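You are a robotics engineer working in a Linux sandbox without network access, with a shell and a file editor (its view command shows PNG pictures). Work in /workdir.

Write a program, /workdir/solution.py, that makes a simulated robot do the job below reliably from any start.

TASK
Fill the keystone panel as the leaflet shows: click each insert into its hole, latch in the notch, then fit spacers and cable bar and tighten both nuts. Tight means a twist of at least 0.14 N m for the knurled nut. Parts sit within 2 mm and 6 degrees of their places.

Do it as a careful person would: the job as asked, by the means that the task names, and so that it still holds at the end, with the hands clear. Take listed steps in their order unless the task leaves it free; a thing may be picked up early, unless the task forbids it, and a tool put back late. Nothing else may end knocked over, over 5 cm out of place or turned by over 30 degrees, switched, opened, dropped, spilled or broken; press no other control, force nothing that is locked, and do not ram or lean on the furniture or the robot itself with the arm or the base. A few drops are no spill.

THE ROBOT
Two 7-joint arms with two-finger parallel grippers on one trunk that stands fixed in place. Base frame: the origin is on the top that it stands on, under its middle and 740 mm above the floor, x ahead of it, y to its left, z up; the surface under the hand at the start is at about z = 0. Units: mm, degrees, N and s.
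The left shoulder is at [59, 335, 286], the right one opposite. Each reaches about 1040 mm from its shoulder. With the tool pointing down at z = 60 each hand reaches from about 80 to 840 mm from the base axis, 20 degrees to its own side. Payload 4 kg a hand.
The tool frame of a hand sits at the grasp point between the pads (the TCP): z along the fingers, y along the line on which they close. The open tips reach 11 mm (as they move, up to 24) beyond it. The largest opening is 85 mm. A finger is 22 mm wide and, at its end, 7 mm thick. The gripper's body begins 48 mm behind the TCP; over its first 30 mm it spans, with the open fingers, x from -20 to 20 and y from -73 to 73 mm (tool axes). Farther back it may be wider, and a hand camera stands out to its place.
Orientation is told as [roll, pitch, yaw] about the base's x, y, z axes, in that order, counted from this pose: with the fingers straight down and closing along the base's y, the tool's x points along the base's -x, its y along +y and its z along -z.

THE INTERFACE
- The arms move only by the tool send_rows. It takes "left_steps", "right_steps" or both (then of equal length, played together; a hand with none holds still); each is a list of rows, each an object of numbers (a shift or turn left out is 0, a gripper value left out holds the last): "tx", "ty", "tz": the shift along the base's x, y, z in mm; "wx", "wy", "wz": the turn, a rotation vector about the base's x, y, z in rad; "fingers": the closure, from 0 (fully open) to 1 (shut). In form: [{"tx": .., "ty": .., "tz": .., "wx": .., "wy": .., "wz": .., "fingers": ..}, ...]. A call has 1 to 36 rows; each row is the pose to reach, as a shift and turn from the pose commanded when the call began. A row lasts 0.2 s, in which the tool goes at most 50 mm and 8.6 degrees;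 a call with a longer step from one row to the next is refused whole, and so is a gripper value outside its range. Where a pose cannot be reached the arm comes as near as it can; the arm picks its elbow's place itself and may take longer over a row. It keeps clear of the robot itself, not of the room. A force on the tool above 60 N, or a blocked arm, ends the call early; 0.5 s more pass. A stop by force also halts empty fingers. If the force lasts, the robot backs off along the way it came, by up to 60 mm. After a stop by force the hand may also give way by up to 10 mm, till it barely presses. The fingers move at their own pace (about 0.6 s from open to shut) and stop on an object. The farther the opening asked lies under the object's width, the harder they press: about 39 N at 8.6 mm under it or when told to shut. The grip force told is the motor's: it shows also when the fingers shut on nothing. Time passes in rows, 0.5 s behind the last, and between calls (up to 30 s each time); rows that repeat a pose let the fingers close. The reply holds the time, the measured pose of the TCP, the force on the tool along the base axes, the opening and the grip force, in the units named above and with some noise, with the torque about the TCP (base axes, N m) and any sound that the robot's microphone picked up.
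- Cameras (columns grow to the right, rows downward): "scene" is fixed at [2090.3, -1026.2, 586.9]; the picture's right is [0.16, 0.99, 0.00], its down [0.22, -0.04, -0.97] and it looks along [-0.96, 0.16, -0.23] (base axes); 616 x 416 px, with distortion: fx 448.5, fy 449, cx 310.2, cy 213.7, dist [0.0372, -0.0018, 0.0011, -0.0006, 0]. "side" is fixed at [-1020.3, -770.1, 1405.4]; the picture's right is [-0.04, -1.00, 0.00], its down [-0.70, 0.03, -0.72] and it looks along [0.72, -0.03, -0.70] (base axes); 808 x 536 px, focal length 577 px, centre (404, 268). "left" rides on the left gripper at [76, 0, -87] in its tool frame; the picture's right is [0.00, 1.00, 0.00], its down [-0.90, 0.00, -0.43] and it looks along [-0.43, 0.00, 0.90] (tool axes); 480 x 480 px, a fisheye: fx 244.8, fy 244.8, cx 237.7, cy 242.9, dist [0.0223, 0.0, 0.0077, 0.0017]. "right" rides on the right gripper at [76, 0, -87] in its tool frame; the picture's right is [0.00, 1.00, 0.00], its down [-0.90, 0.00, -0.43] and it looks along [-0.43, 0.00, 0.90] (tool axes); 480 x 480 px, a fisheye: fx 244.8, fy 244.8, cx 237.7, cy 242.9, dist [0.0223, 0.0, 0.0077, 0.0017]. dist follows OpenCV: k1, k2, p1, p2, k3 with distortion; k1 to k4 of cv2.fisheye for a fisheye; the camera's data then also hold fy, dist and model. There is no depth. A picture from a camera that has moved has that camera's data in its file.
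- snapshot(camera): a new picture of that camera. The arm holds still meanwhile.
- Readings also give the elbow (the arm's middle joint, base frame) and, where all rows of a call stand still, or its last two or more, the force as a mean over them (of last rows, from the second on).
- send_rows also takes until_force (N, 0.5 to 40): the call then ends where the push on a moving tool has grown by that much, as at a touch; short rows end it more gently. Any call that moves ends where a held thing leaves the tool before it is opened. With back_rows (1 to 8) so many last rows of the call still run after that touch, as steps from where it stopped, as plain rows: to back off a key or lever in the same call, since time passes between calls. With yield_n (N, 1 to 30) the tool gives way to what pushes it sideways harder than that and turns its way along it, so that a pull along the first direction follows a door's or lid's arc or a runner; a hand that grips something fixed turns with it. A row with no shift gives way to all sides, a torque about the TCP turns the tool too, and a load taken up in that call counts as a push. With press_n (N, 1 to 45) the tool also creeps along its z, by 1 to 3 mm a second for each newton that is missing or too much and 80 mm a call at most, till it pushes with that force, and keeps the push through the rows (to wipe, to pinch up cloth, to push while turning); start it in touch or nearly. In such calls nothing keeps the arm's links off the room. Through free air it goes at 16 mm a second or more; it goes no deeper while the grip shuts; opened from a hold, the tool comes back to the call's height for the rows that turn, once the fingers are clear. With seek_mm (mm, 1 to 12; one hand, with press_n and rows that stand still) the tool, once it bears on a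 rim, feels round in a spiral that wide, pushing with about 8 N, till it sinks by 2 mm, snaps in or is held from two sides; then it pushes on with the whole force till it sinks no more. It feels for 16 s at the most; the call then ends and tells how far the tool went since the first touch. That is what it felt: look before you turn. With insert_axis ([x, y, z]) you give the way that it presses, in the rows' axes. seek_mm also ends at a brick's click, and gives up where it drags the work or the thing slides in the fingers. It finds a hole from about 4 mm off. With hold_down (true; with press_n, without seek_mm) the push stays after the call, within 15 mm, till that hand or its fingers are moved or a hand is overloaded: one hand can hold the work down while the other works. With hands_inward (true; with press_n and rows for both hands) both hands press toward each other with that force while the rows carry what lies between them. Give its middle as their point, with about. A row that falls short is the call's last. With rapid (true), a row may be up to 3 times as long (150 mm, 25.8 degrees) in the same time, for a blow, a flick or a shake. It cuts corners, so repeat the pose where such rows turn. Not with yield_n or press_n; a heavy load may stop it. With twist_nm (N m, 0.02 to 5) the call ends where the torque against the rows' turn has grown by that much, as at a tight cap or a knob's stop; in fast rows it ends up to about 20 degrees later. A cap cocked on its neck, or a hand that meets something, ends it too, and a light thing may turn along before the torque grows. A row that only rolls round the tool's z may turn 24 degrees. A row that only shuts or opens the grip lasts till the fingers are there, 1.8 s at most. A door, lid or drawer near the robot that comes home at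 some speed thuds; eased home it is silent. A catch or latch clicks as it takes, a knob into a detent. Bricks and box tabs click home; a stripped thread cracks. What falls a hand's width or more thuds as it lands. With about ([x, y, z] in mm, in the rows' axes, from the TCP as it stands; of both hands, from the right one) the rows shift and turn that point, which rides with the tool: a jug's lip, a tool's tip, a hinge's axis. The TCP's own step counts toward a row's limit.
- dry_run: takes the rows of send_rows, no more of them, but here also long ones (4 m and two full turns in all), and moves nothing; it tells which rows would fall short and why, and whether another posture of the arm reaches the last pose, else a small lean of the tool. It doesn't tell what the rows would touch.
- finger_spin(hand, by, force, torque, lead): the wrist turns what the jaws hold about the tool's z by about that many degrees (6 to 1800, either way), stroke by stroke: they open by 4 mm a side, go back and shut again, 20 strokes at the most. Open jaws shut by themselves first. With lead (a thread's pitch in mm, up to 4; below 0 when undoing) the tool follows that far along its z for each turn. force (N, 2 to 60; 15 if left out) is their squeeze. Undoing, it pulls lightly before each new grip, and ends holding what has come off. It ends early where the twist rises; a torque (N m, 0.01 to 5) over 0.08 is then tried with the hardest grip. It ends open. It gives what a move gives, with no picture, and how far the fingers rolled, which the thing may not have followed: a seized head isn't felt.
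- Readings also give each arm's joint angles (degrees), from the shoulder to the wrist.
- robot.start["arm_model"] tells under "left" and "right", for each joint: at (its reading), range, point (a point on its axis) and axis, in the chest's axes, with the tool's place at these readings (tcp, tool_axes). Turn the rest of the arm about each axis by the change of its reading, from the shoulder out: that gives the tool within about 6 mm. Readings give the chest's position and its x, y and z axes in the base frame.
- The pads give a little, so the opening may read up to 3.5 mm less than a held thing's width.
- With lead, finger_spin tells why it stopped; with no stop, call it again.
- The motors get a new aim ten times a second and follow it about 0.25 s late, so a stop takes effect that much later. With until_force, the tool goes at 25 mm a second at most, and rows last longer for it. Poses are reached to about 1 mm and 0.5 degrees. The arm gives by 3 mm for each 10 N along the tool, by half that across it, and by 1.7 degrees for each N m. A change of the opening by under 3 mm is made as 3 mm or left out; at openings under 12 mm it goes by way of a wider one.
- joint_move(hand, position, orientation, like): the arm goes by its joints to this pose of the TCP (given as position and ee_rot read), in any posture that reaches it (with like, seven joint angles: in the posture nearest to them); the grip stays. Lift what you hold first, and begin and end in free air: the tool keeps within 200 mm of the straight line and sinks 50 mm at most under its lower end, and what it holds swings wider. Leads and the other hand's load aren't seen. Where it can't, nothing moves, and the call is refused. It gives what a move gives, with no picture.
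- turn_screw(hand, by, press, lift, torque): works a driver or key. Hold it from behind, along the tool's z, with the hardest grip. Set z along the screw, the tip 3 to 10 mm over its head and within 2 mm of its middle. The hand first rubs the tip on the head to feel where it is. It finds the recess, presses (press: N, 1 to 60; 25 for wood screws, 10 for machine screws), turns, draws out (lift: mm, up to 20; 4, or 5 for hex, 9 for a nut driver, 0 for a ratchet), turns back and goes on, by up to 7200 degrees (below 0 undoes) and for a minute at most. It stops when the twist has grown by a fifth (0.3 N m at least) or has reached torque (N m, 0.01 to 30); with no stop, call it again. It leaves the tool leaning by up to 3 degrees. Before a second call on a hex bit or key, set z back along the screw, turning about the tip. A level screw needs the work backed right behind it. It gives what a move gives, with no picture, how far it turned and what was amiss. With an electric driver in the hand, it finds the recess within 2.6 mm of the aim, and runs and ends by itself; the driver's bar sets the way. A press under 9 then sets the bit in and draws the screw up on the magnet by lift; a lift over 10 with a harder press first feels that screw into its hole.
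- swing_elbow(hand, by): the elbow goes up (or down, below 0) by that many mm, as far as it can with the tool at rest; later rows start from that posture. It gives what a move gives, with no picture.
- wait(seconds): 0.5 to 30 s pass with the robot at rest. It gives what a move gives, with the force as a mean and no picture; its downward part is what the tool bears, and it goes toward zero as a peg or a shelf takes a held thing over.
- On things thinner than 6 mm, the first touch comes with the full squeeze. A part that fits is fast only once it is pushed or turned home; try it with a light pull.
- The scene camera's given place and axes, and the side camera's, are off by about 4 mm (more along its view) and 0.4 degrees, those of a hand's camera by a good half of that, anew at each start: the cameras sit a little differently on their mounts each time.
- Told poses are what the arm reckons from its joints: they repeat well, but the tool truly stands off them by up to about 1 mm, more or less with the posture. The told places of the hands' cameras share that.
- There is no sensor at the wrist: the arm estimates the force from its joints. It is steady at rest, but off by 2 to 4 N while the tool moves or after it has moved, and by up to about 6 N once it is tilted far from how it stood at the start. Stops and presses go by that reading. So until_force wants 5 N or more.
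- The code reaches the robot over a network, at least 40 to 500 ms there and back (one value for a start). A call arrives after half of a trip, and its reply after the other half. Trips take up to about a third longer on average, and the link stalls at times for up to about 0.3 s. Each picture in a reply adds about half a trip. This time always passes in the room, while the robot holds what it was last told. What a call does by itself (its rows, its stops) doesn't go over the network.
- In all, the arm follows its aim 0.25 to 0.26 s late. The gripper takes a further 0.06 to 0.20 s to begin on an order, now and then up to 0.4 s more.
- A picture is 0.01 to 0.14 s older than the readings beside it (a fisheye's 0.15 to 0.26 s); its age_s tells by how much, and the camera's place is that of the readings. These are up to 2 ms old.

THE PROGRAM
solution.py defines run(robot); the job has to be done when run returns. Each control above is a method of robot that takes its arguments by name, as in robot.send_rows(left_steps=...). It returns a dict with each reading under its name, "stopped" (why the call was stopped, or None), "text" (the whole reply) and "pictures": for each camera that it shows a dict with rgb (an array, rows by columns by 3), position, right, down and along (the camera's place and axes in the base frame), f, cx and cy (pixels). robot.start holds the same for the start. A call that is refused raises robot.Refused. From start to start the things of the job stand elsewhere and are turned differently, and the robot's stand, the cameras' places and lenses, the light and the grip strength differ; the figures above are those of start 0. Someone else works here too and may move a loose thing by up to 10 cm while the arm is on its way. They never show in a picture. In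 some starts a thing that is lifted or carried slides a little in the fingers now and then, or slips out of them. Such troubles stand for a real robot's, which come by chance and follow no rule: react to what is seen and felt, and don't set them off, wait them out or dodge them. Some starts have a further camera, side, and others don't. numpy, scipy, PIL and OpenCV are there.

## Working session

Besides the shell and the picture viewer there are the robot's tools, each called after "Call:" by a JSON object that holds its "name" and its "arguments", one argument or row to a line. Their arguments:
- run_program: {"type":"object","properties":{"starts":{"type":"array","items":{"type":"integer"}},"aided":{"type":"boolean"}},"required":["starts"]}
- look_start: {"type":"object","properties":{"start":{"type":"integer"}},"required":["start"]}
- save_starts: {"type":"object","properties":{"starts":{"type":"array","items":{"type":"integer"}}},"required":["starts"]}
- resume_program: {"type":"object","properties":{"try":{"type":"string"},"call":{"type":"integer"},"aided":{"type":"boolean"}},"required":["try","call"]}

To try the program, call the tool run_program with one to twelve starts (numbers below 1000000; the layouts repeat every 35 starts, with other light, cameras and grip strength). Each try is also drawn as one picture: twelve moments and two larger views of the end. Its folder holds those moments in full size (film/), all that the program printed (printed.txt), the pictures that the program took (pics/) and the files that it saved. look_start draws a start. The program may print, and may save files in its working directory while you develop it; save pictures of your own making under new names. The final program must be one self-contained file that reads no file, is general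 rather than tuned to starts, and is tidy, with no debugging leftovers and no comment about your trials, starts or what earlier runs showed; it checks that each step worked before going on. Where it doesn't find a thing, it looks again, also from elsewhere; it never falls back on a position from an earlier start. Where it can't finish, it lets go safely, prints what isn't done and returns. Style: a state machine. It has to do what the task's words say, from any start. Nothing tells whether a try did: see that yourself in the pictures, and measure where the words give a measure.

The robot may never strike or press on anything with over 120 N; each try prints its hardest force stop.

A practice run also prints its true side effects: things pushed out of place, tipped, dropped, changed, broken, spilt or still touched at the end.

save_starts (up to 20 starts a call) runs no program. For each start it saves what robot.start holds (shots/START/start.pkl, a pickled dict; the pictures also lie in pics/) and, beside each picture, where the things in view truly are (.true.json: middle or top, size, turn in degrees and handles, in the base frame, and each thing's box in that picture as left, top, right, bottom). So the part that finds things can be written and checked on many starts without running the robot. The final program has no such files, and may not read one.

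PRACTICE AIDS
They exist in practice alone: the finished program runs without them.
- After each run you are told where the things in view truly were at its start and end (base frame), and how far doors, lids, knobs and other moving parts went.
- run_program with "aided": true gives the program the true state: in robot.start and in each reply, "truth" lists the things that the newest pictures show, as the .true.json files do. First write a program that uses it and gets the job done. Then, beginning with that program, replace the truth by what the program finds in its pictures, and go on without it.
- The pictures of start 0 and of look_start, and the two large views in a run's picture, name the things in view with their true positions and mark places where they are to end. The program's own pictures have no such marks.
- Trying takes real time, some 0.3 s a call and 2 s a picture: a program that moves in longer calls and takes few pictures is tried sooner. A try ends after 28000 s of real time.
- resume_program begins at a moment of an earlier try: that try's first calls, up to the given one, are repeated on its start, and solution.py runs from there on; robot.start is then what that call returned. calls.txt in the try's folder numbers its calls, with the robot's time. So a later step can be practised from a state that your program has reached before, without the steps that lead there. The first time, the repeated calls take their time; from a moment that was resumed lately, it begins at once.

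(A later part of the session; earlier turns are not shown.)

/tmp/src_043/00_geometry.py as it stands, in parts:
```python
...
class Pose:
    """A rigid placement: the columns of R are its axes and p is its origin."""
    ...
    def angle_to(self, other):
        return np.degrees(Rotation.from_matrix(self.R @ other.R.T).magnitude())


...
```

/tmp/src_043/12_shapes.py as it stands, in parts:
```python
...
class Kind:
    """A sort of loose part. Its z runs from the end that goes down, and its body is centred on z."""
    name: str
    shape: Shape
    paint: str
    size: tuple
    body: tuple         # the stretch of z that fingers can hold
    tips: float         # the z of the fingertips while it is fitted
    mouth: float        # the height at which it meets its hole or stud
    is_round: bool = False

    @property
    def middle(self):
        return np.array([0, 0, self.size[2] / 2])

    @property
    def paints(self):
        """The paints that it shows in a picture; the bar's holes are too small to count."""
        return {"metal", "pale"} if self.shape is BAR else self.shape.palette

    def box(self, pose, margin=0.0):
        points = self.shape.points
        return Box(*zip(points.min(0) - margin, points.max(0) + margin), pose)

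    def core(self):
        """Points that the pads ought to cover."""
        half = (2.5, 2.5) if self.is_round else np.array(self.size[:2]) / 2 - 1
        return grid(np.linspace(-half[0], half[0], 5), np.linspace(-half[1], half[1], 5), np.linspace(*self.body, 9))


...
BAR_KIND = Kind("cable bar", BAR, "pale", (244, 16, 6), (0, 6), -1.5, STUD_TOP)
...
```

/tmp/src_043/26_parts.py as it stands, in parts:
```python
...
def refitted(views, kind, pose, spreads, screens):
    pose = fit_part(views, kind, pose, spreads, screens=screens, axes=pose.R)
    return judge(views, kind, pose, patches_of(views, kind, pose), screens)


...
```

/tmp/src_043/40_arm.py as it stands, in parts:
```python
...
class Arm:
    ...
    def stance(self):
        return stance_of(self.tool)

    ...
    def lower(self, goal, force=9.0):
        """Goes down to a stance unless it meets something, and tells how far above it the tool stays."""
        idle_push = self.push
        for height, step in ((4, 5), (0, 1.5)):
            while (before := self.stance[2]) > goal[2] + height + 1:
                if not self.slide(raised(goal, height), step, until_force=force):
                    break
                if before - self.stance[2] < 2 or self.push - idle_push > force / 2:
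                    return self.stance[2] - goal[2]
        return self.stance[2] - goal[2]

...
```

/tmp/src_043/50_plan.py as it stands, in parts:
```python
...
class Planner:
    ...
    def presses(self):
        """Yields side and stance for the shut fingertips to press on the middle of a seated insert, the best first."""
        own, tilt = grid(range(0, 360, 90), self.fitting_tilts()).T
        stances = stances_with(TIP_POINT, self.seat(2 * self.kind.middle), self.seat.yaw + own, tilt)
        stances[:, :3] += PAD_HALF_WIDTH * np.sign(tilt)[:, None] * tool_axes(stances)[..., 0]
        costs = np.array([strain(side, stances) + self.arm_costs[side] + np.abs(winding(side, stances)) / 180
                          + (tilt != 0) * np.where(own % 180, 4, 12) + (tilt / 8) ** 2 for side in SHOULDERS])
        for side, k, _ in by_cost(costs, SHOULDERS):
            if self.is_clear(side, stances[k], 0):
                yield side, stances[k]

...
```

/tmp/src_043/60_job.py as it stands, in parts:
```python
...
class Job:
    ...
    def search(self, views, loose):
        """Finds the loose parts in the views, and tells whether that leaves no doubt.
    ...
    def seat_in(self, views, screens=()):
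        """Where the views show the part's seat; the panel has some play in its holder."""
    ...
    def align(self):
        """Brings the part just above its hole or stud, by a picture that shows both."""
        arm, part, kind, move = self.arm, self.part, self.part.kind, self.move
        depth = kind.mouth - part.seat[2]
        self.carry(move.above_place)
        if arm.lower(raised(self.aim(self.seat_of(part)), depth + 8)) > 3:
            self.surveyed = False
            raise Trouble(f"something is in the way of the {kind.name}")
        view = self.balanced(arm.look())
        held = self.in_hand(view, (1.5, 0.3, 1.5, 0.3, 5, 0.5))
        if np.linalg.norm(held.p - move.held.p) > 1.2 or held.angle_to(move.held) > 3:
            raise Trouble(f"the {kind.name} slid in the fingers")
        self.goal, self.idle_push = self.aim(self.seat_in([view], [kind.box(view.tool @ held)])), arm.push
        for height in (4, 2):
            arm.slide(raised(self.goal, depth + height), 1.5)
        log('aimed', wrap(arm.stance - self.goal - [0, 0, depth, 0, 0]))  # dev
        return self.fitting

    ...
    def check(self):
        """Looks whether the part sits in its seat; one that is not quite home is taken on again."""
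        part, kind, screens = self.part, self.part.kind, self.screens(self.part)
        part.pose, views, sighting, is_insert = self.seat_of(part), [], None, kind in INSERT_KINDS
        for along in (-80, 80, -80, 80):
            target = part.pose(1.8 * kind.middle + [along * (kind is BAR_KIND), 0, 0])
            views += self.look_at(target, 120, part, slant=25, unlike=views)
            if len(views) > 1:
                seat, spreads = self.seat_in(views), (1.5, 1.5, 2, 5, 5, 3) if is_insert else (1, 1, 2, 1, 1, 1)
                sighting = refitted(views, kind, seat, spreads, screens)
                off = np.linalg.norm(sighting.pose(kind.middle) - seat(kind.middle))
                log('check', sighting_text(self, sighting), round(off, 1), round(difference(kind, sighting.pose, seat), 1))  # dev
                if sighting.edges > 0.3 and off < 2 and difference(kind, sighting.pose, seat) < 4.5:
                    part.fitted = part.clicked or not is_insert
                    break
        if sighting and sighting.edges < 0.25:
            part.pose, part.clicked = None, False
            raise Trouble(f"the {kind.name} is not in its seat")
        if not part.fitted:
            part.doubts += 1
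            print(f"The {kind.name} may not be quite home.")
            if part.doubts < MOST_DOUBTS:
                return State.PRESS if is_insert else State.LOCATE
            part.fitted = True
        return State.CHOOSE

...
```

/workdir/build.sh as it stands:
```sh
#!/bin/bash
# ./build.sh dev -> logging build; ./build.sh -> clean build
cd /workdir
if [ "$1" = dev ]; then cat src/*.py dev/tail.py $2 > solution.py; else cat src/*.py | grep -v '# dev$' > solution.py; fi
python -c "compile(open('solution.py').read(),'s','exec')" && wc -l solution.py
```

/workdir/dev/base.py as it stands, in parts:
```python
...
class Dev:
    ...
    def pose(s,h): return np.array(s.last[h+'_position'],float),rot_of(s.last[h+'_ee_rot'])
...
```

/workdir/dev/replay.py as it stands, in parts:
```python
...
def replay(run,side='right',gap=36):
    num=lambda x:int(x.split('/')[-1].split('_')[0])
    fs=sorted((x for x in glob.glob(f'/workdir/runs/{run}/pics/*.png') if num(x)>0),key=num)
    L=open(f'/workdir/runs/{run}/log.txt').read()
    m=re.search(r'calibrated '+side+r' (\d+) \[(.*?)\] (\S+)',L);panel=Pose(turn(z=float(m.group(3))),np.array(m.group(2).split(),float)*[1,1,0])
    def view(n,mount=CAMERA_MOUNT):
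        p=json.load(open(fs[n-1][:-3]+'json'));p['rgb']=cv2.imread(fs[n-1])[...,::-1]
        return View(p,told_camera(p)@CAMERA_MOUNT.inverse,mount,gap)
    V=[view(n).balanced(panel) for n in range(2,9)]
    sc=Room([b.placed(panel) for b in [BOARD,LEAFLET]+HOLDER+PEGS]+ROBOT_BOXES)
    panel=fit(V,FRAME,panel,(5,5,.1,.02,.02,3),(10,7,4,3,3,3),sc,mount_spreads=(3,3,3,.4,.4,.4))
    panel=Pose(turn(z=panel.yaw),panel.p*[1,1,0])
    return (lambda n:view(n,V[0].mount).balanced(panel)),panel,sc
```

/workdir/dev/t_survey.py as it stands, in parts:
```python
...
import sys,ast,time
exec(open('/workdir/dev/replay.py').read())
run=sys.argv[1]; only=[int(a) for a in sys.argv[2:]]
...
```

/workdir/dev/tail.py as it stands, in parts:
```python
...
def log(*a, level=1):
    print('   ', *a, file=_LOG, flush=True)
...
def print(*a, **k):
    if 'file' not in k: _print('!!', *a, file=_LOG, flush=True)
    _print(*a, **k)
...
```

View /workdir/pics/m.png

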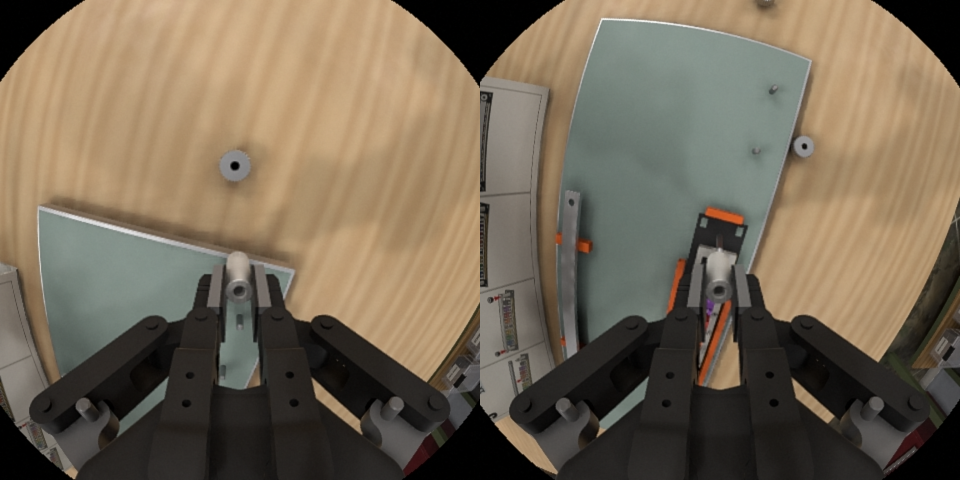

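```bash
cd /workdir; python - <<'EOF'
import glob,cv2,numpy as np
num=lambda x:int(x.split('/')[-1].split('_')[0])
f=sorted((x for x in glob.glob('runs/043_start230/pics/*.png') if num(x)>0),key=num)
ims=[cv2.resize(cv2.imread(f[n-1])[220:320,208:268],None,fx=5,fy=5,interpolation=cv2.INTER_CUBIC) for n in (146,147,158,159)]
cv2.imwrite('pics/m.png',np.hstack(ims))
EOF
```

```text
(no output)
```

View /workdir/pics/m.png

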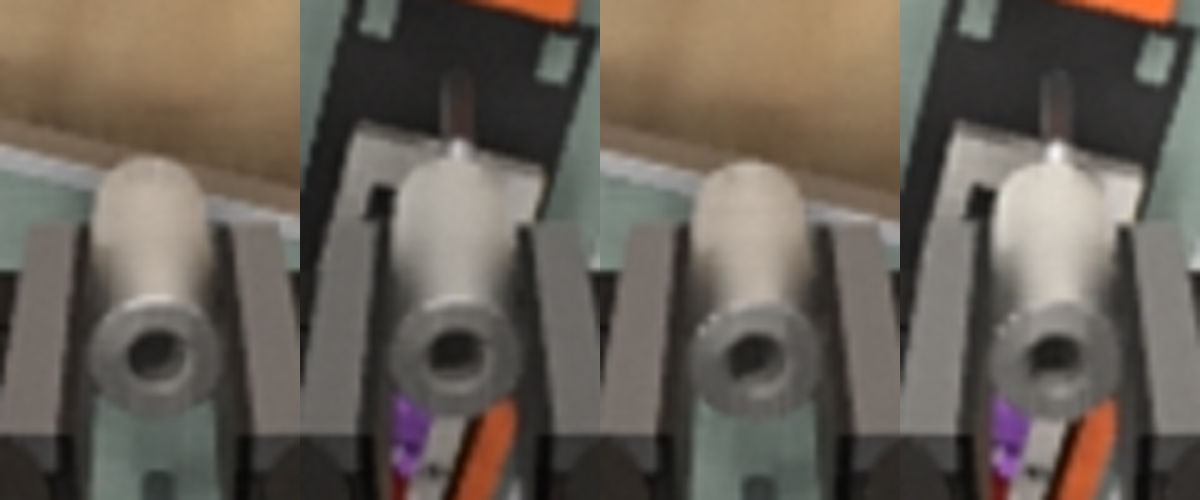

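```bash
cd /workdir; python - <<'EOF'
import glob,re,numpy as np
np.set_printoptions(precision=2,suppress=True,linewidth=200)
out={}
H=dict(jack=34,coax=34,blanking=22,spacer=40,cable=6,nut=15)
for d in glob.glob('runs/0[234]*_*'):
    if d[-3:] in('192','195') or not glob.glob(d+'/log.txt') or int(d[5:8])<21: continue
    L=open(d+'/log.txt').read().splitlines()
    for i,l in enumerate(L):
        if l[:1].isupper(): st=l.split()
        m=re.match(r'\s+in hand d \[(.*?)\] rot \[(.*?)\] e \[\s*(\S+)',l)
        if m and st[0]=='ALIGN':
            k=st[1]; k='jack' if k in 'blue green yellow orange red purple'.split() else k
            dd,r=np.array(m[1].split(),float),np.array(m[2].split(),float)
            top=dd+np.cross(np.radians(r),[0,0,-H[k]])
            row=[np.linalg.norm(dd),np.linalg.norm(top),np.linalg.norm(r),float(m[3])]
            if 'slid' in L[i+1]: print(d[5:],k,dd,r,'top',top,m[3])
            else: out.setdefault(k,[]).append(row)
for k,v in out.items():
    v=np.array(v);print(k,len(v),'origin',np.percentile(v[:,0],[50,95,100]),'top',np.percentile(v[:,1],[50,95,100]),'ang',np.percentile(v[:,2],[50,95,100]),'e',np.percentile(v[:,3],[0,5,50]))
EOF
```

```text
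021_start117 blanking [0.53 0.1  1.46] [-0.02  0.41  0.03] top [0.37 0.09 1.46] 0.55
021_start130 jack [ 0.99 -0.03  1.66] [ 0.02 -0.6  -0.01] top [ 1.35 -0.02  1.66] 0.57
040_start164 jack [ 0.61 -0.01  1.35] [ 0.   -0.49  0.02] top [ 0.9  -0.01  1.35] 0.69
021_start111 coax [ 0.6  -0.06  1.61] [-0.01 -0.19 -0.01] top [ 0.71 -0.07  1.61] 0.49
021_start108 nut [-0.32 -0.01 -0.6 ] [-0.   -3.03 -0.  ] top [ 0.47 -0.01 -0.6 ] 0.64
036_start157 nut [ 0.27 -0.01 -0.08] [0.   3.85 0.  ] top [-0.74 -0.01 -0.08] 0.65
043_start230 spacer [1.81 0.04 0.51] [0.02 2.82 0.  ] top [-0.16  0.05  0.51] 0.6
043_start230 spacer [1.9  0.02 0.57] [-0.02  2.95 -0.  ] top [-0.16  0.01  0.57] 0.56
043_start230 spacer [1.96 0.05 0.55] [-0.02  3.17 -0.  ] top [-0.25  0.04  0.55] 0.52
043_start230 spacer [1.25 0.1  0.4 ] [0.   1.94 0.  ] top [-0.1  0.1  0.4] 0.55
043_start208 jack [ 0.58 -0.05  1.62] [ 0.01 -0.66 -0.02] top [ 0.97 -0.04  1.62] 0.69
043_start214 blanking [-0.85  0.05  0.93] [-0.01 -1.31  0.01] top [-0.35  0.05  0.93] 0.53
043_start214 nut [0.52 0.05 0.13] [ 0.01  3.33 -0.  ] top [-0.35  0.05  0.13] 0.36
jack 278 origin [0.28 0.69 1.18] top [0.36 0.77 1.  ] ang [0.39 1.   1.66] e [0.43 0.56 0.68]
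coax 50 origin [0.45 0.75 0.78] top [0.48 0.76 0.83] ang [0.21 0.68 0.91] e [0.39 0.42 0.48]
blanking 53 origin [0.65 1.   1.11] top [0.61 0.94 1.1 ] ang [0.6  2.16 2.51] e [0.3  0.36 0.56]
spacer 81 origin [0.2  0.49 1.15] top [0.16 0.34 0.5 ] ang [0.25 0.74 1.84] e [0.34 0.53 0.65]
cable 42 origin [0.55 0.85 1.1 ] top [0.59 0.87 1.09] ang [0.44 0.75 0.84] e [0.38 0.42 0.47]
nut 86 origin [0.2  0.5  0.64] top [0.18 0.46 0.66] ang [0.87 2.41 2.98] e [0.32 0.46 0.67]
```

```bash
cd /workdir; awk '$1>=204 && $1<=214' runs/043_start214/detail.txt | cut -c1-260; grep -n "survey" runs/043_start214/log.txt | cut -c1-330; sed -n '/^LOCATE orange jack call 399/,$p' runs/043_start214/log.txt | grep "^LOCATE orange\|sighting" | head -4 | cut -c1-120; grep -n "survey" runs/043_start221/log.txt | cut -c1-330
```

```text
204 send_rows right 1 {'fingers': 1.0} {} [370.1, -17.7, 41.8] [0.9, 2.5, 3.6] 20.0 None 
205 send_rows right 4 {'tz': 26.26} {} [369.6, -17.9, 67.9] [0.5, 1.7, 2.6] 20.0 None 
207 send_rows right 20 {'tx': 9.1, 'ty': -7.2, 'tz': 4.52, 'wx': 0.42, 'wy': 1.52} {} [378.5, -25.0, 72.0] [0.6, 2.3, 1.4] 17.9 None 
208 swing_elbow right 1 {} {'hand': 'right', 'by': 106.2304005232948} [378.9, -24.8, 71.8] [-0.8, 1.1, 2.4] 17.9 None 
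209 send_rows right 6 {'tx': -0.2, 'ty': -0.3, 'tz': -25.88} {'until_force': 7} [379.3, -24.7, 70.4] [-0.4, 0.7, 2.0] 17.9 stopped in row 3 (right hand): the force on the tool changed by as much as was asked; the commanded pose now lies on the row's line, as f
210 wait right 1 {} {'seconds': 0.5} [379.2, -24.7, 70.4] [-0.5, 0.8, 2.0] 17.9 None 
211 send_rows right 2 {'tz': 10.0} {} [379.1, -25.0, 80.5] [1.2, 1.1, 0.6] 17.9 None 
213 send_rows right 14 {'tx': -5.31, 'ty': 4.12, 'tz': 44.5, 'wx': -0.23, 'wy': -0.86} {} [373.1, -20.4, 125.3] [-0.3, 0.9, 2.1] 17.9 None 
46:    survey 10 [('blu', (341, 43, 9)), ('gre', (-161, 142, 23)), ('yel', (-141, 74, 31)), ('coa', (28, 74, 31)), ('ora', (-278, 11, 22)), ('red', (210, 110, 23)), ('pur', (-225, -50, 13)), ('bla', (-243, -97, 11)), ('spa', (131, -100, 20)), ('spa', (187, -58, 7)), ('cab', (-1, 136, 28)), ('nut', (280, -87, 8)), ('nut', (350, 8
170:    survey 10 [('gre', (-14, 72, 23)), ('yel', (-140, 74, 31)), ('coa', (28, 74, 32)), ('ora', (-277, 11, 22)), ('red', (211, 110, 23)), ('pur', (-226, -50, 12)), ('bla', (-242, -96, 11)), ('spa', (131, -100, 20)), ('spa', (187, -58, 7)), ('cab', (0, 136, 27)), ('nut', (279, -88, 7)), ('nut', (351, 81, 8))]
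295:    survey 20 [('ora', (-227, 85, 22)), ('red', (210, 111, 22)), ('pur', (-224, -50, 13)), ('bla', (-244, -96, 10)), ('spa', (132, -100, 20)), ('spa', (187, -58, 8)), ('cab', (0, 137, 26)), ('nut', (280, -87, 8)), ('nut', (351, 82, 8))]
390:    survey 10 [('red', (29, 59, 31)), ('pur', (-226, -50, 13)), ('bla', (-243, -95, 11)), ('spa', (131, -100, 20)), ('spa', (186, -59, 7)), ('cab', (0, 137, 26)), ('nut', (279, -88, 7)), ('nut', (351, 82, 8))]
LOCATE orange jack call 399 pic 80 t 510.3 cpu 52 right J[ 50  31  16 116  -5  45  28]
    sighting [-288.5   13.9   17.2] tilt 153 yaw 54 e 0.02 f -1.10 lead 42
LOCATE orange jack call 469 pic 103 t 576.6 cpu 69 right J[ 37  24 -30 122  -3  44 117]
    sighting [-227.    83.9   23.3] tilt 90 yaw -141 e 0.43 f 1.32 lead 169
42:    survey 10 [('blu', (247, 143, 22)), ('gre', (-147, -70, 9)), ('yel', (-140, 73, 31)), ('coa', (28, 73, 31)), ('ora', (-259, 46, 23)), ('red', (47, -102, 9)), ('pur', (-296, 2, 22)), ('bla', (-250, 3, 23)), ('spa', (116, 88, 34)), ('spa', (311, 73, 7)), ('cab', (0, 136, 26)), ('nut', (163, -51, 7)), ('nut', (177, 96, 21))]
327:    survey 10 [('bla', (-49, 55, 23)), ('spa', (116, 89, 35)), ('spa', (311, 73, 7)), ('cab', (0, 136, 28)), ('nut', (163, -51, 8)), ('nut', (177, 97, 22))]
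```

```bash
cd /workdir; python - <<'EOF'
def sub(path, old, new):
    s=open(path).read(); assert s.count(old)==1,(path,old,s.count(old)); open(path,'w').write(s.replace(old,new))
A='src/40_arm.py';J='src/60_job.py'
sub(A,'''        idle_push = self.push
        for height, step in ((4, 5), (0, 1.5)):''','''        idle_push, stalls = self.push, 0
        for height, step in ((4, 5), (0, 1.5)):''')
sub(A,'''                if before - self.stance[2] < 2 or self.push - idle_push > force / 2:
''','''                stalls += before - self.stance[2] < 2
                if stalls > 1 or self.push - idle_push > force / 2:
''')
sub(J,'''        if np.linalg.norm(held.p - move.held.p) > 1.2 or held.angle_to(move.held) > 3:
''','''        if np.linalg.norm(held(kind.top) - move.held(kind.top)) > 1.2 or held.angle_to(move.held) > 5:
''')
sub('src/12_shapes.py','''    @property
    def paints(self):''','''    @property
    def top(self):
        return np.array([0, 0, self.size[2]])

    @property
    def paints(self):''')
sub('src/50_plan.py','self.seat(2 * self.kind.middle)','self.seat(self.kind.top)')
sub(J,'''        for along in (-80, 80, -80, 80):
            target = part.pose(1.8 * kind.middle + [along * (kind is BAR_KIND), 0, 0])
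''','''        spreads = (1.5, 1.5, 2, 5, 5, 3) if is_insert else (1, 1, 0.15 if kind is BAR_KIND else 2, 1, 1, 1)
        for along in (-80, 80, -80, 80):
            target = part.pose(0.9 * kind.top + [along * (kind is BAR_KIND), 0, 0])
''')
sub(J,'''                seat, spreads = self.seat_in(views), (1.5, 1.5, 2, 5, 5, 3) if is_insert else (1, 1, 2, 1, 1, 1)
''','''                seat = self.seat_in(views)
''')
EOF
./build.sh dev; cat > /tmp/t_bar.py <<'EOF'
exec(open('/workdir/dev/replay.py').read())
import sys
np.set_printoptions(precision=2,suppress=True)
for run in sys.argv[1:]:
    L=open(f'/workdir/runs/{run}/log.txt').read()
    if 'calibrated left' in L: continue
    view,panel,sc=replay(run)
    n=int(re.search(r'CHECK cable bar call \d+ pic (\d+)',L)[1]);V=[view(n+1),view(n+2)]
    out=[]
    for off in ((0,0,0),(0,0,-12),(0,0,-5),(0,4,0),(4,0,0)):
        seat=panel@Pose(p=np.array((0,0,56))+off)
        s=refitted(V,BAR_KIND,seat,(1,1,.15,1,1,1),sc)
        out.append(f'{off}: e {s.edges:.2f} off {np.linalg.norm(s.pose(BAR_KIND.middle)-seat(BAR_KIND.middle)):.1f}')
    print(run[4:],' | '.join(out))
EOF
python /tmp/t_bar.py 043_start227 043_start208 043_start209 043_start221 043_start222 043_start230 041_start188 041_start206; cat runs/04[13]_*/detail.txt | awk '{print $NF}' | sort | uniq -c | sort -rn | head; grep -h "spin" runs/043_start20[89]/log.txt | cut -c1-200
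```

```text
2258 solution.py
start227 (0, 0, 0): e 0.47 off 1.5 | (0, 0, -12): e 0.33 off 1.1 | (0, 0, -5): e 0.41 off 1.7 | (0, 4, 0): e 0.20 off 1.2 | (4, 0, 0): e 0.39 off 1.4
start208 (0, 0, 0): e 0.67 off 1.6 | (0, 0, -12): e 0.34 off 2.7 | (0, 0, -5): e 0.48 off 1.8 | (0, 4, 0): e 0.67 off 3.5 | (4, 0, 0): e 0.68 off 2.5
start209 (0, 0, 0): e 0.57 off 0.7 | (0, 0, -12): e 0.34 off 0.4 | (0, 0, -5): e 0.47 off 0.8 | (0, 4, 0): e 0.56 off 3.5 | (4, 0, 0): e 0.49 off 0.7
start221 (0, 0, 0): e 0.54 off 0.5 | (0, 0, -12): e 0.48 off 4.9 | (0, 0, -5): e 0.56 off 2.0 | (0, 4, 0): e 0.23 off 2.9 | (4, 0, 0): e 0.44 off 0.8
start230 (0, 0, 0): e 0.56 off 0.4 | (0, 0, -12): e 0.34 off 1.0 | (0, 0, -5): e 0.43 off 0.8 | (0, 4, 0): e 0.24 off 1.8 | (4, 0, 0): e 0.51 off 1.5
start188 (0, 0, 0): e 0.67 off 2.1 | (0, 0, -12): e 0.33 off 3.0 | (0, 0, -5): e 0.46 off 2.1 | (0, 4, 0): e 0.68 off 2.7 | (4, 0, 0): e 0.67 off 3.0
start206 (0, 0, 0): e 0.52 off 0.8 | (0, 0, -12): e 0.22 off 0.3 | (0, 0, -5): e 0.36 off 0.9 | (0, 4, 0): e 0.19 off 0.7 | (4, 0, 0): e 0.52 off 3.4
  14975 None
    184 snap
     83 got
     44 for
      9 one
    spin 3.0 950.0 30.5 None  [0.26 0.08 0.  ]
    spin 1.8 900.0 29.7 None  [0.23 0.02 0.03]
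    spin -0.4 322.0 29.7 the twist at the wrist rose to the torque asked for  [ 0.26 -0.24  0.01]
    spin 3.0 920.0 30.5 None  [ 0.32  0.02 -0.12]
    spin -0.2 900.0 29.7 None  [ 0.31 -0.04 -0.1 ]
    spin 1.3 322.0 29.7 the twist at the wrist rose to the torque asked for  [0.24 0.04 0.09]
    spin 2.9 950.0 31.0 None  [-0.34  0.23 -0.19]
    spin 0.9 900.0 29.5 None  [-0.06  0.39 -0.13]
    spin -0.3 322.0 30.2 the twist at the wrist rose to the torque asked for  [-0.13  0.16 -0.19]
    spin 2.0 920.0 30.2 None  [ 0.01  0.13 -0.08]
    spin 1.9 900.0 29.2 None  [-0.29  0.44 -0.03]
    spin 0.2 321.0 29.2 the twist at the wrist rose to the torque asked for  [-0.11  0.37 -0.28]
```

```bash
cd /workdir; sed -i 's/(1,1,.15,1,1,1)/(1,1,ZS,1,1,1)/; s/for off in .*/for off in ((0,0,0),(0,0,-12),(0,0,-6),(0,10,0),(0,-10,0)):/; s/^import sys/import sys,os;ZS=float(os.environ["ZS"])/' /tmp/t_bar.py; for z in 2 0.7; do echo ZS $z; ZS=$z python /tmp/t_bar.py 043_start227 043_start208 043_start209 043_start221 043_start222 043_start230 041_start188 041_start206 041_start190 041_start193 041_start194 041_start198 041_start201 041_start202; done
```

```text
ZS 2
start227 (0, 0, 0): e 0.55 off 3.8 | (0, 0, -12): e 0.42 off 8.6 | (0, 0, -6): e 0.49 off 8.1 | (0, 10, 0): e 0.09 off 1.2 | (0, -10, 0): e 0.24 off 2.2
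start208 (0, 0, 0): e 0.69 off 1.9 | (0, 0, -12): e 0.66 off 11.2 | (0, 0, -6): e 0.67 off 6.3 | (0, 10, 0): e 0.10 off 1.6 | (0, -10, 0): e 0.17 off 2.1
start209 (0, 0, 0): e 0.60 off 2.5 | (0, 0, -12): e 0.51 off 9.9 | (0, 0, -6): e 0.55 off 6.3 | (0, 10, 0): e 0.11 off 1.2 | (0, -10, 0): e 0.18 off 1.7
start221 (0, 0, 0): e 0.56 off 1.7 | (0, 0, -12): e 0.49 off 6.6 | (0, 0, -6): e 0.56 off 3.7 | (0, 10, 0): e 0.14 off 2.3 | (0, -10, 0): e 0.19 off 2.5
start230 (0, 0, 0): e 0.57 off 1.6 | (0, 0, -12): e 0.54 off 11.5 | (0, 0, -6): e 0.56 off 6.6 | (0, 10, 0): e 0.10 off 0.7 | (0, -10, 0): e 0.15 off 2.0
start188 (0, 0, 0): e 0.68 off 2.2 | (0, 0, -12): e 0.60 off 9.6 | (0, 0, -6): e 0.67 off 6.1 | (0, 10, 0): e 0.11 off 1.2 | (0, -10, 0): e 0.19 off 2.3
start206 (0, 0, 0): e 0.53 off 0.8 | (0, 0, -12): e 0.27 off 4.5 | (0, 0, -6): e 0.52 off 5.9 | (0, 10, 0): e 0.12 off 5.2 | (0, -10, 0): e 0.29 off 3.6
start193 (0, 0, 0): e 0.70 off 1.7 | (0, 0, -12): e 0.64 off 9.7 | (0, 0, -6): e 0.69 off 6.0 | (0, 10, 0): e 0.11 off 1.4 | (0, -10, 0): e 0.18 off 2.2
start194 (0, 0, 0): e 0.68 off 1.2 | (0, 0, -12): e 0.58 off 9.4 | (0, 0, -6): e 0.60 off 4.6 | (0, 10, 0): e 0.11 off 1.1 | (0, -10, 0): e 0.20 off 1.1
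start198 (0, 0, 0): e 0.66 off 2.0 | (0, 0, -12): e 0.60 off 10.2 | (0, 0, -6): e 0.64 off 5.7 | (0, 10, 0): e 0.11 off 1.3 | (0, -10, 0): e 0.20 off 1.4
start201 (0, 0, 0): e 0.64 off 1.6 | (0, 0, -12): e 0.54 off 10.2 | (0, 0, -6): e 0.63 off 6.8 | (0, 10, 0): e 0.11 off 1.1 | (0, -10, 0): e 0.20 off 1.5
start202 (0, 0, 0): e 0.67 off 0.9 | (0, 0, -12): e 0.65 off 10.2 | (0, 0, -6): e 0.68 off 5.0 | (0, 10, 0): e 0.09 off 1.5 | (0, -10, 0): e 0.18 off 2.3
ZS 0.7
start227 (0, 0, 0): e 0.48 off 2.0 | (0, 0, -12): e 0.33 off 1.3 | (0, 0, -6): e 0.39 off 1.8 | (0, 10, 0): e 0.09 off 1.1 | (0, -10, 0): e 0.23 off 1.5
start208 (0, 0, 0): e 0.68 off 1.7 | (0, 0, -12): e 0.30 off 3.1 | (0, 0, -6): e 0.51 off 2.7 | (0, 10, 0): e 0.10 off 1.5 | (0, -10, 0): e 0.17 off 1.3
start209 (0, 0, 0): e 0.58 off 1.2 | (0, 0, -12): e 0.35 off 1.2 | (0, 0, -6): e 0.47 off 1.3 | (0, 10, 0): e 0.11 off 0.8 | (0, -10, 0): e 0.19 off 1.7
start221 (0, 0, 0): e 0.55 off 0.8 | (0, 0, -12): e 0.50 off 4.6 | (0, 0, -6): e 0.56 off 2.5 | (0, 10, 0): e 0.14 off 2.1 | (0, -10, 0): e 0.18 off 2.0
start230 (0, 0, 0): e 0.56 off 0.9 | (0, 0, -12): e 0.34 off 1.0 | (0, 0, -6): e 0.44 off 2.3 | (0, 10, 0): e 0.10 off 0.4 | (0, -10, 0): e 0.14 off 1.3
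start188 (0, 0, 0): e 0.68 off 2.1 | (0, 0, -12): e 0.33 off 3.2 | (0, 0, -6): e 0.55 off 3.3 | (0, 10, 0): e 0.11 off 1.1 | (0, -10, 0): e 0.19 off 2.1
start206 (0, 0, 0): e 0.53 off 0.8 | (0, 0, -12): e 0.22 off 1.0 | (0, 0, -6): e 0.46 off 3.9 | (0, 10, 0): e 0.11 off 1.9 | (0, -10, 0): e 0.29 off 3.6
start193 (0, 0, 0): e 0.70 off 1.5 | (0, 0, -12): e 0.34 off 2.7 | (0, 0, -6): e 0.55 off 2.5 | (0, 10, 0): e 0.11 off 1.4 | (0, -10, 0): e 0.18 off 2.1
start194 (0, 0, 0): e 0.67 off 0.6 | (0, 0, -12): e 0.32 off 2.3 | (0, 0, -6): e 0.52 off 1.8 | (0, 10, 0): e 0.10 off 0.7 | (0, -10, 0): e 0.20 off 0.8
start198 (0, 0, 0): e 0.65 off 1.3 | (0, 0, -12): e 0.37 off 1.4 | (0, 0, -6): e 0.53 off 2.3 | (0, 10, 0): e 0.11 off 1.0 | (0, -10, 0): e 0.20 off 1.4
start201 (0, 0, 0): e 0.63 off 0.8 | (0, 0, -12): e 0.35 off 2.0 | (0, 0, -6): e 0.46 off 1.9 | (0, 10, 0): e 0.11 off 0.5 | (0, -10, 0): e 0.20 off 1.5
start202 (0, 0, 0): e 0.68 off 0.9 | (0, 0, -12): e 0.33 off 1.8 | (0, 0, -6): e 0.57 off 2.5 | (0, 10, 0): e 0.08 off 0.7 | (0, -10, 0): e 0.17 off 1.4
```

```bash
cd /workdir; python - <<'EOF'
def sub(path, old, new):
    s=open(path).read(); assert s.count(old)==1,(path,old,s.count(old)); open(path,'w').write(s.replace(old,new))
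J='src/60_job.py'
sub(J,'''        spreads = (1.5, 1.5, 2, 5, 5, 3) if is_insert else (1, 1, 0.15 if kind is BAR_KIND else 2, 1, 1, 1)
''','''        spreads = (1.5, 1.5, 2, 5, 5, 3) if is_insert else (1, 1, 2, 1, 1, 1)
        allowed = 4.5 if kind is BAR_KIND else 2.0      # long edges tell little of the bar's height
''')
sub(J,'sighting.edges > 0.3 and off < 2 and','sighting.edges > 0.3 and off < allowed and')
EOF
./build.sh; awk 'length>120' solution.py; python -m pyflakes solution.py 2>&1 | head; grep -n "log(\|trace(\|dev\b\|_JOB" solution.py; cat src/00_geometry.py src/24_panel.py src/28_survey.py
```

```text
2168 solution.py
python3.13: No module named pyflakes
464:        return np.log(rgb.astype(np.float32) + 8) @ TO_COLOUR - self.balance
506:        gains = {paint: np.clip(np.log((likeness(colours, paint) + 0.02) / background), -1.5, 1.5) for paint in paints}
604:    return np.log(picture.astype(np.float32) + 8) @ TO_COLOUR
1321:            + 5 * np.abs(np.log(far / distance)) + (np.hypot(up, aside) / 50) ** 2 \
"""Fills the keystone panel: eight inserts, two spacers, the cable bar and two knurled nuts.

Units are mm, degrees and N. The panel frame has its origin on the table under the middle of the row
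of holes, x along the row from hole 1 to hole 8 and y away from the notches. A hand's stance is
(x, y, z, yaw, tilt): its fingers always close horizontally, and a positive tilt turns its camera upward.
"""
import itertools
from dataclasses import dataclass, field, replace
from enum import Enum, auto
from functools import cache

import cv2
import numpy as np
from scipy.sparse.csgraph import dijkstra
from scipy.spatial.transform import Rotation


# ---------------------------------------------------------------- geometry

UP = np.array([0.0, 0.0, 1.0])


def wrap(angle):
    return (angle + 180.0) % 360.0 - 180.0


def unit(vectors):
    vectors = np.asarray(vectors, float)
    return vectors / np.maximum(np.linalg.norm(vectors, axis=-1, keepdims=True), 1e-9)


def dot(a, b):
    return np.sum(a * b, axis=-1)


def angle_between(a, b):
    return np.degrees(np.arccos(np.clip(dot(unit(a), unit(b)), -1, 1)))


def heading(vectors):
    return np.degrees(np.arctan2(vectors[..., 1], vectors[..., 0]))


def turn(x=0.0, y=0.0, z=0.0):
    """The rotation about x, then y, then z."""
    return Rotation.from_euler("xyz", [x, y, z], degrees=True).as_matrix()


def grid(*axes):
    """All combinations of the given values, one to a row."""
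    return np.stack(np.meshgrid(*axes, indexing="ij"), -1).reshape(-1, len(axes)).astype(float)


class Pose:
    """A rigid placement: the columns of R are its axes and p is its origin."""

    def __init__(self, R=np.eye(3), p=(0, 0, 0)):
        self.R, self.p = np.asarray(R, float), np.asarray(p, float)

    def __call__(self, points):
        return np.asarray(points, float) @ self.R.T + self.p

    def __matmul__(self, other):
        return Pose(self.R @ other.R, self(other.p))

    @property
    def inverse(self):
        return Pose(self.R.T, -self.R.T @ self.p)

    @property
    def yaw(self):
        return heading(self.R[:, 0])

    def nudged(self, step, pivot=(0, 0, 0)):
        """Shifted by step[:3] and turned about a point of its own by step[3:], both in the outer axes."""
        R = Rotation.from_rotvec(np.radians(step[3:])).as_matrix() @ self.R
        return Pose(R, self(pivot) + step[:3] - R @ pivot)

    def angle_to(self, other):
        return np.degrees(Rotation.from_matrix(self.R @ other.R.T).magnitude())


class Box:
    """A box given by its spans along the axes of a frame."""

    def __init__(self, xs, ys, zs, frame=Pose()):
        low, high = np.sort([xs, ys, zs]).T
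        self.pose, self.half = frame @ Pose(p=(low + high) / 2), (high - low) / 2

    def placed(self, frame):
        return Box(*zip(-self.half, self.half), frame @ self.pose)

    def corners(self):
        return self.pose(grid((-1, 1), (-1, 1), (-1, 1)) * self.half)

    def pieces(self, size):
        """The corners of pieces that are no larger than the size."""
        counts = np.ceil(2 * self.half / size).astype(int)
        cells = grid(*map(range, counts))[:, None] + grid((0, 1), (0, 1), (0, 1))
        return self.pose((2 * cells / counts - 1) * self.half)

    def skin(self, spacing):
        """Points all over the surface."""
        points = grid(*[np.linspace(-1, 1, int(np.ceil(2 * h / spacing)) + 1) for h in self.half])
        return self.pose(points[np.abs(points).max(1) == 1] * self.half)


def pillar(x, y, radius, zs):
    """Boxes that make up an upright cylinder."""
    return [Box((-radius, radius), (-0.27 * radius, 0.27 * radius), zs, Pose(turn(z=yaw), (x, y, 0)))
            for yaw in range(0, 180, 30)]


class Room:
    """Boxes that the hand has to keep clear of."""

    def __init__(self, boxes):
        self.axes = np.array([box.pose.R for box in boxes], np.float32)
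        self.middle = np.array([box.pose.p for box in boxes], np.float32)
        self.half = np.array([box.half for box in boxes], np.float32)
        self.span = np.einsum("kij,kj->ki", np.abs(self.axes), self.half)

    def distance(self, points, limit=30.0):
        """Each point's distance from the nearest box up to the limit, negative inside of one."""
        points = np.asarray(points, np.float32)
        flat = points.reshape(-1, 3)
        result = np.full(len(flat), limit, np.float32)
        low, high = self.middle - self.span - limit, self.middle + self.span + limit
        for k in np.flatnonzero((low < flat.max(0)).all(1) & (high > flat.min(0)).all(1)):
            near = np.flatnonzero(flat[:, 2] < high[k, 2])
            x, y, z = np.abs(self.axes[k].T @ (flat[near] - self.middle[k]).T) - self.half[k][:, None]
            outside = np.sqrt(np.maximum(x, 0) ** 2 + np.maximum(y, 0) ** 2 + np.maximum(z, 0) ** 2)
            result[near] = np.minimum(result[near], outside + np.minimum(np.maximum(np.maximum(x, y), z), 0))
        return result.reshape(points.shape[:-1])

    def hide(self, eye, points):
        """Which of the points are hidden from the eye."""
        starts = np.einsum("kji,kj->ki", self.axes, eye - self.middle)[:, :, None]
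        rates = self.axes.transpose(0, 2, 1) @ (points - eye).T.astype(np.float32)
        rates[rates == 0] = 1e-9
        middle, half = -starts / rates, np.abs(self.half[:, :, None] / rates)
        entry, leaving = (middle - half).max(1), (middle + half).min(1)
        return ((entry < leaving) & (entry < 0.985) & (leaving > 0)).any(0)


# ---------------------------------------------------------------- finding the panel

def board_picture(scale):
    """The board from above, square and with the panel's origin in the middle."""
    size = int(720 / scale) | 1
    picture = np.full((size, size, 3), (190, 150, 105), np.uint8)
    holes = [Box((x - 7, x + 7), (-8, 8), (0, 1)) for x in HOLE_XS]
    for boxes, rgb in (([BOARD], (125, 135, 122)), ([PLATE], (45, 45, 45)), (HOLDER, (215, 95, 35)),
                       ([ROW], (215, 210, 200)), (holes, (70, 75, 70))):
        for box in boxes:
            corners = np.round(16 * (box.corners()[:, :2] / scale + size // 2)).astype(np.int32)
            cv2.fillConvexPoly(picture, cv2.convexHull(corners), rgb, cv2.LINE_AA, 4)
    return np.log(picture.astype(np.float32) + 8) @ TO_COLOUR


def local_contrast(colours, seen):
    """Colours counted from their surroundings, which takes out exposure and colour cast."""
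    seen = seen.astype(np.float32)[..., None]
    around = cv2.GaussianBlur(colours * seen, (0, 0), 5) / (cv2.GaussianBlur(seen, (0, 0), 5)[..., None] + 1e-3)
    return np.clip((colours - around) * np.float32([1, 2, 2]), -0.6, 0.6) * seen


def spot_panel(view, scale=4.0):
    """The likeliest place of the panel in a picture from high up."""
    steps = np.arange(-160, 160) * scale
    points = grid(steps, steps, [20]).reshape(len(steps), -1, 3)[..., [1, 0, 2]] + [350, -200, 0]
    colours, seen = view.sample(points)
    contrast = local_contrast(colours, seen & (angle_between(view.camera.p - points, UP) < 58))
    model = board_picture(scale)
    model, middle = local_contrast(model, np.ones(model.shape[:2])), len(model) // 2
    best = (-np.inf, None)
    for yaw in range(0, 360, 3):
        turned = cv2.warpAffine(model, cv2.getRotationMatrix2D((middle, middle), -yaw, 1), model.shape[:2])
        match = sum(cv2.filter2D(contrast[..., channel], -1, turned[..., channel]) for channel in range(3))
        if match.max() > best[0]:
            best = (match.max(), Pose(turn(z=yaw), points.reshape(-1, 3)[match.argmax()] * [1, 1, 0]))
    return best[1]


# ---------------------------------------------------------------- finding the parts

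def paint_maps(views, ground, places, paints, heights):
    """For each paint: how strongly the views agree that it stands over each of the places."""
    places, maps = places + ground.height(places)[..., None] * UP, {}
    for height in heights:
        points = places + height * UP
        sums, weights = {paint: 0.0 for paint in paints}, 0.05
        for view in views:
            offsets = view.camera.p - points
            weight = np.clip(2.2 - np.hypot(offsets[..., 0], offsets[..., 1]) / offsets[..., 2] * 1.5, 0, 1)
            near = weight > 0
            if near.any():
                gains, seen = view.gains(points[near], paints)
                weight[near] *= seen
                weights = weights + weight
                for paint in paints:
                    spread = np.zeros(weight.shape)
                    spread[near] = gains[paint]
                    sums[paint] = sums[paint] + spread * weight
        for paint in paints:
            blurred = cv2.GaussianBlur((sums[paint] - 0.05) / weights, (0, 0), 1.5)
            maps[paint] = np.maximum(maps.get(paint, -np.inf), blurred)
    return maps


def peaks(strength, places, count):
    """The places of the highest peaks, at least 20 mm apart."""
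    strength, found = strength.copy(), []
    while len(found) < count and strength.max() > 0.1:
        found.append(places.reshape(-1, 3)[strength.argmax()])
        strength[np.linalg.norm(places - found[-1], axis=-1) < 20] = -np.inf
    return found


SURVEY_STEP = 2.5


def survey_places(panel):
    xs, ys = np.arange(-480, 481, SURVEY_STEP), np.arange(-250, 200, SURVEY_STEP)
    return panel(grid(xs, ys, [0]).reshape(len(xs), -1, 3))


def views_of(views, spot, count):
    """The views that show the spot best."""
    views = [view for view in views if view.shows(view.project(spot + grid((-12, 12), (-12, 12), [0]))).all()]
    return sorted(views, key=lambda view: np.linalg.norm((view.camera.p - spot) * [1.5, 1.5, 1]))[:count]


def find_bar(views, panel, screens):
    """The cable bar's pose, or None."""
    places, ground = survey_places(panel), Ground(panel)
    strength = np.maximum(paint_maps(views, ground, places, ["pale"], (6, 15))["pale"], -0.3).astype(np.float32)
    steps = np.arange(-50, 51) * SURVEY_STEP
    offsets, matches = grid(steps, steps, [0]).reshape(len(steps), -1, 3), {}
    for yaw in range(-90, 90, 2):
        along, across, _ = np.abs(np.moveaxis(offsets @ turn(z=yaw), -1, 0))
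        strip = np.float32((along < 122) & (across < 7))
        match = cv2.filter2D(strength, -1, strip / strip.sum())
        matches[match.max()] = yaw, places.reshape(-1, 3)[match.argmax()]
    yaw, place = matches[max(matches)]
    level = [Pose(panel.R @ turn(z=yaw), place + UP * height) for height in (BAR_REST_TOP, ground.height(place))]
    on_panel = [panel @ about_middle(BAR_KIND, turn(x=roll), [0, y, z]) for y, z, roll in np.vstack([
        grid((-40, -33, -22, 22, 33), [26], (-45, 0, 45, 90)), grid(range(-14, 15, 7), (52, 59, 71), [0])])]
    sightings = []
    for poses, spreads in ((level, (8, 8, 1, 0.5, 0.5, 3)), (level + on_panel, BAR_ADRIFT)):
        for pose in poses:
            near = views_of(views, pose.p, 5)
            if near:
                pose = fit_part(near, BAR_KIND, pose, spreads, (9, 6, 4, 3), screens, pose.R)
                sightings.append(judge(near, BAR_KIND, pose, patches_of(near, BAR_KIND, pose), screens))
        best = max(sightings, key=lambda sighting: sighting.merit, default=None)
        if best: log('bar', panel.inverse(best.pose(BAR_KIND.middle)).round(), angle_between(best.pose.R[:, 2], UP).round(), round(best.edges, 2), round(best.fill, 2))  # dev
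        if best and best.merit > 0.7:
            break
    return best.pose if best and best.merit > 0.42 else None


def claims_for(views, ground, kind, spots, count, screens):
    """Yields up to that many sightings of the kind at the spots, leaving out those that look nothing like it."""
    for spot in spots:
        near = views_of(views, spot, 4)
        sighting = identify(near, kind, spot, ground, screens) if near and count else None
        if sighting: log('claim', kind.name, ground.panel.inverse(sighting.pose(kind.middle)).round(), round(sighting.score), round(sighting.edges, 2), round(sighting.fill, 2), level=2)  # dev
        if sighting and sighting.fill > 0.1 and sighting.edges > 0.1:
            count -= 1
            yield sighting


def find_small_parts(views, ground, kinds, screens, disproved):
    """A sighting or None for each of the kinds. Pairs of kind and place that a close look has disproved come last."""
    places = survey_places(ground.panel)
    paints = {kind.paint for kind in kinds}
    maps = paint_maps(views, ground, places, paints - {"pale"}, [12]) \
        | paint_maps(views, ground, places, paints & {"pale"}, (8, 15, 28))
    claims = []
    for kind in set(kinds):
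        count = sum(other.paint == kind.paint for other in kinds) + {"pale": 3, "black": 2}.get(kind.paint, 1)
        spots = [place + UP * (ground.height(place) + 10) for place in peaks(maps[kind.paint], places, count + 8)]
        for sighting in claims_for(views, ground, kind, spots, count, screens):
            sighting.score -= 1000 * sum(other is kind and np.linalg.norm(sighting.pose(kind.middle) - where) < 15
                                         for other, where in disproved)
            claims.append((kind, sighting))
    found, taken = [None] * len(kinds), []
    for kind, sighting in sorted(claims, key=lambda claim: -claim[1].score):
        middle = sighting.pose(kind.middle)
        vacant = [k for k, other in enumerate(kinds) if other is kind and found[k] is None]
        if vacant and all(np.linalg.norm((middle - other)[:2]) > 15 for other in taken):
            found[vacant[0]] = sighting
            taken.append(middle)
    log('found', [(k.name, round(s.score), round(s.edges, 2), round(s.fill, 2)) for k, s in zip(kinds, found) if s], level=2)  # dev
    return found
```

```bash
cd /workdir && ./build.sh && wc -l solution.py && python -c "import ast;ast.parse(open('solution.py').read())" && python -m pyflakes solution.py 2>/dev/null; grep -n "open(\|# dev\|truth" solution.py | head; md5sum solution.py
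```

```text
2168 solution.py
2168 solution.py
8396eabdfff323d8410b676c2ced9b2f  solution.py
```

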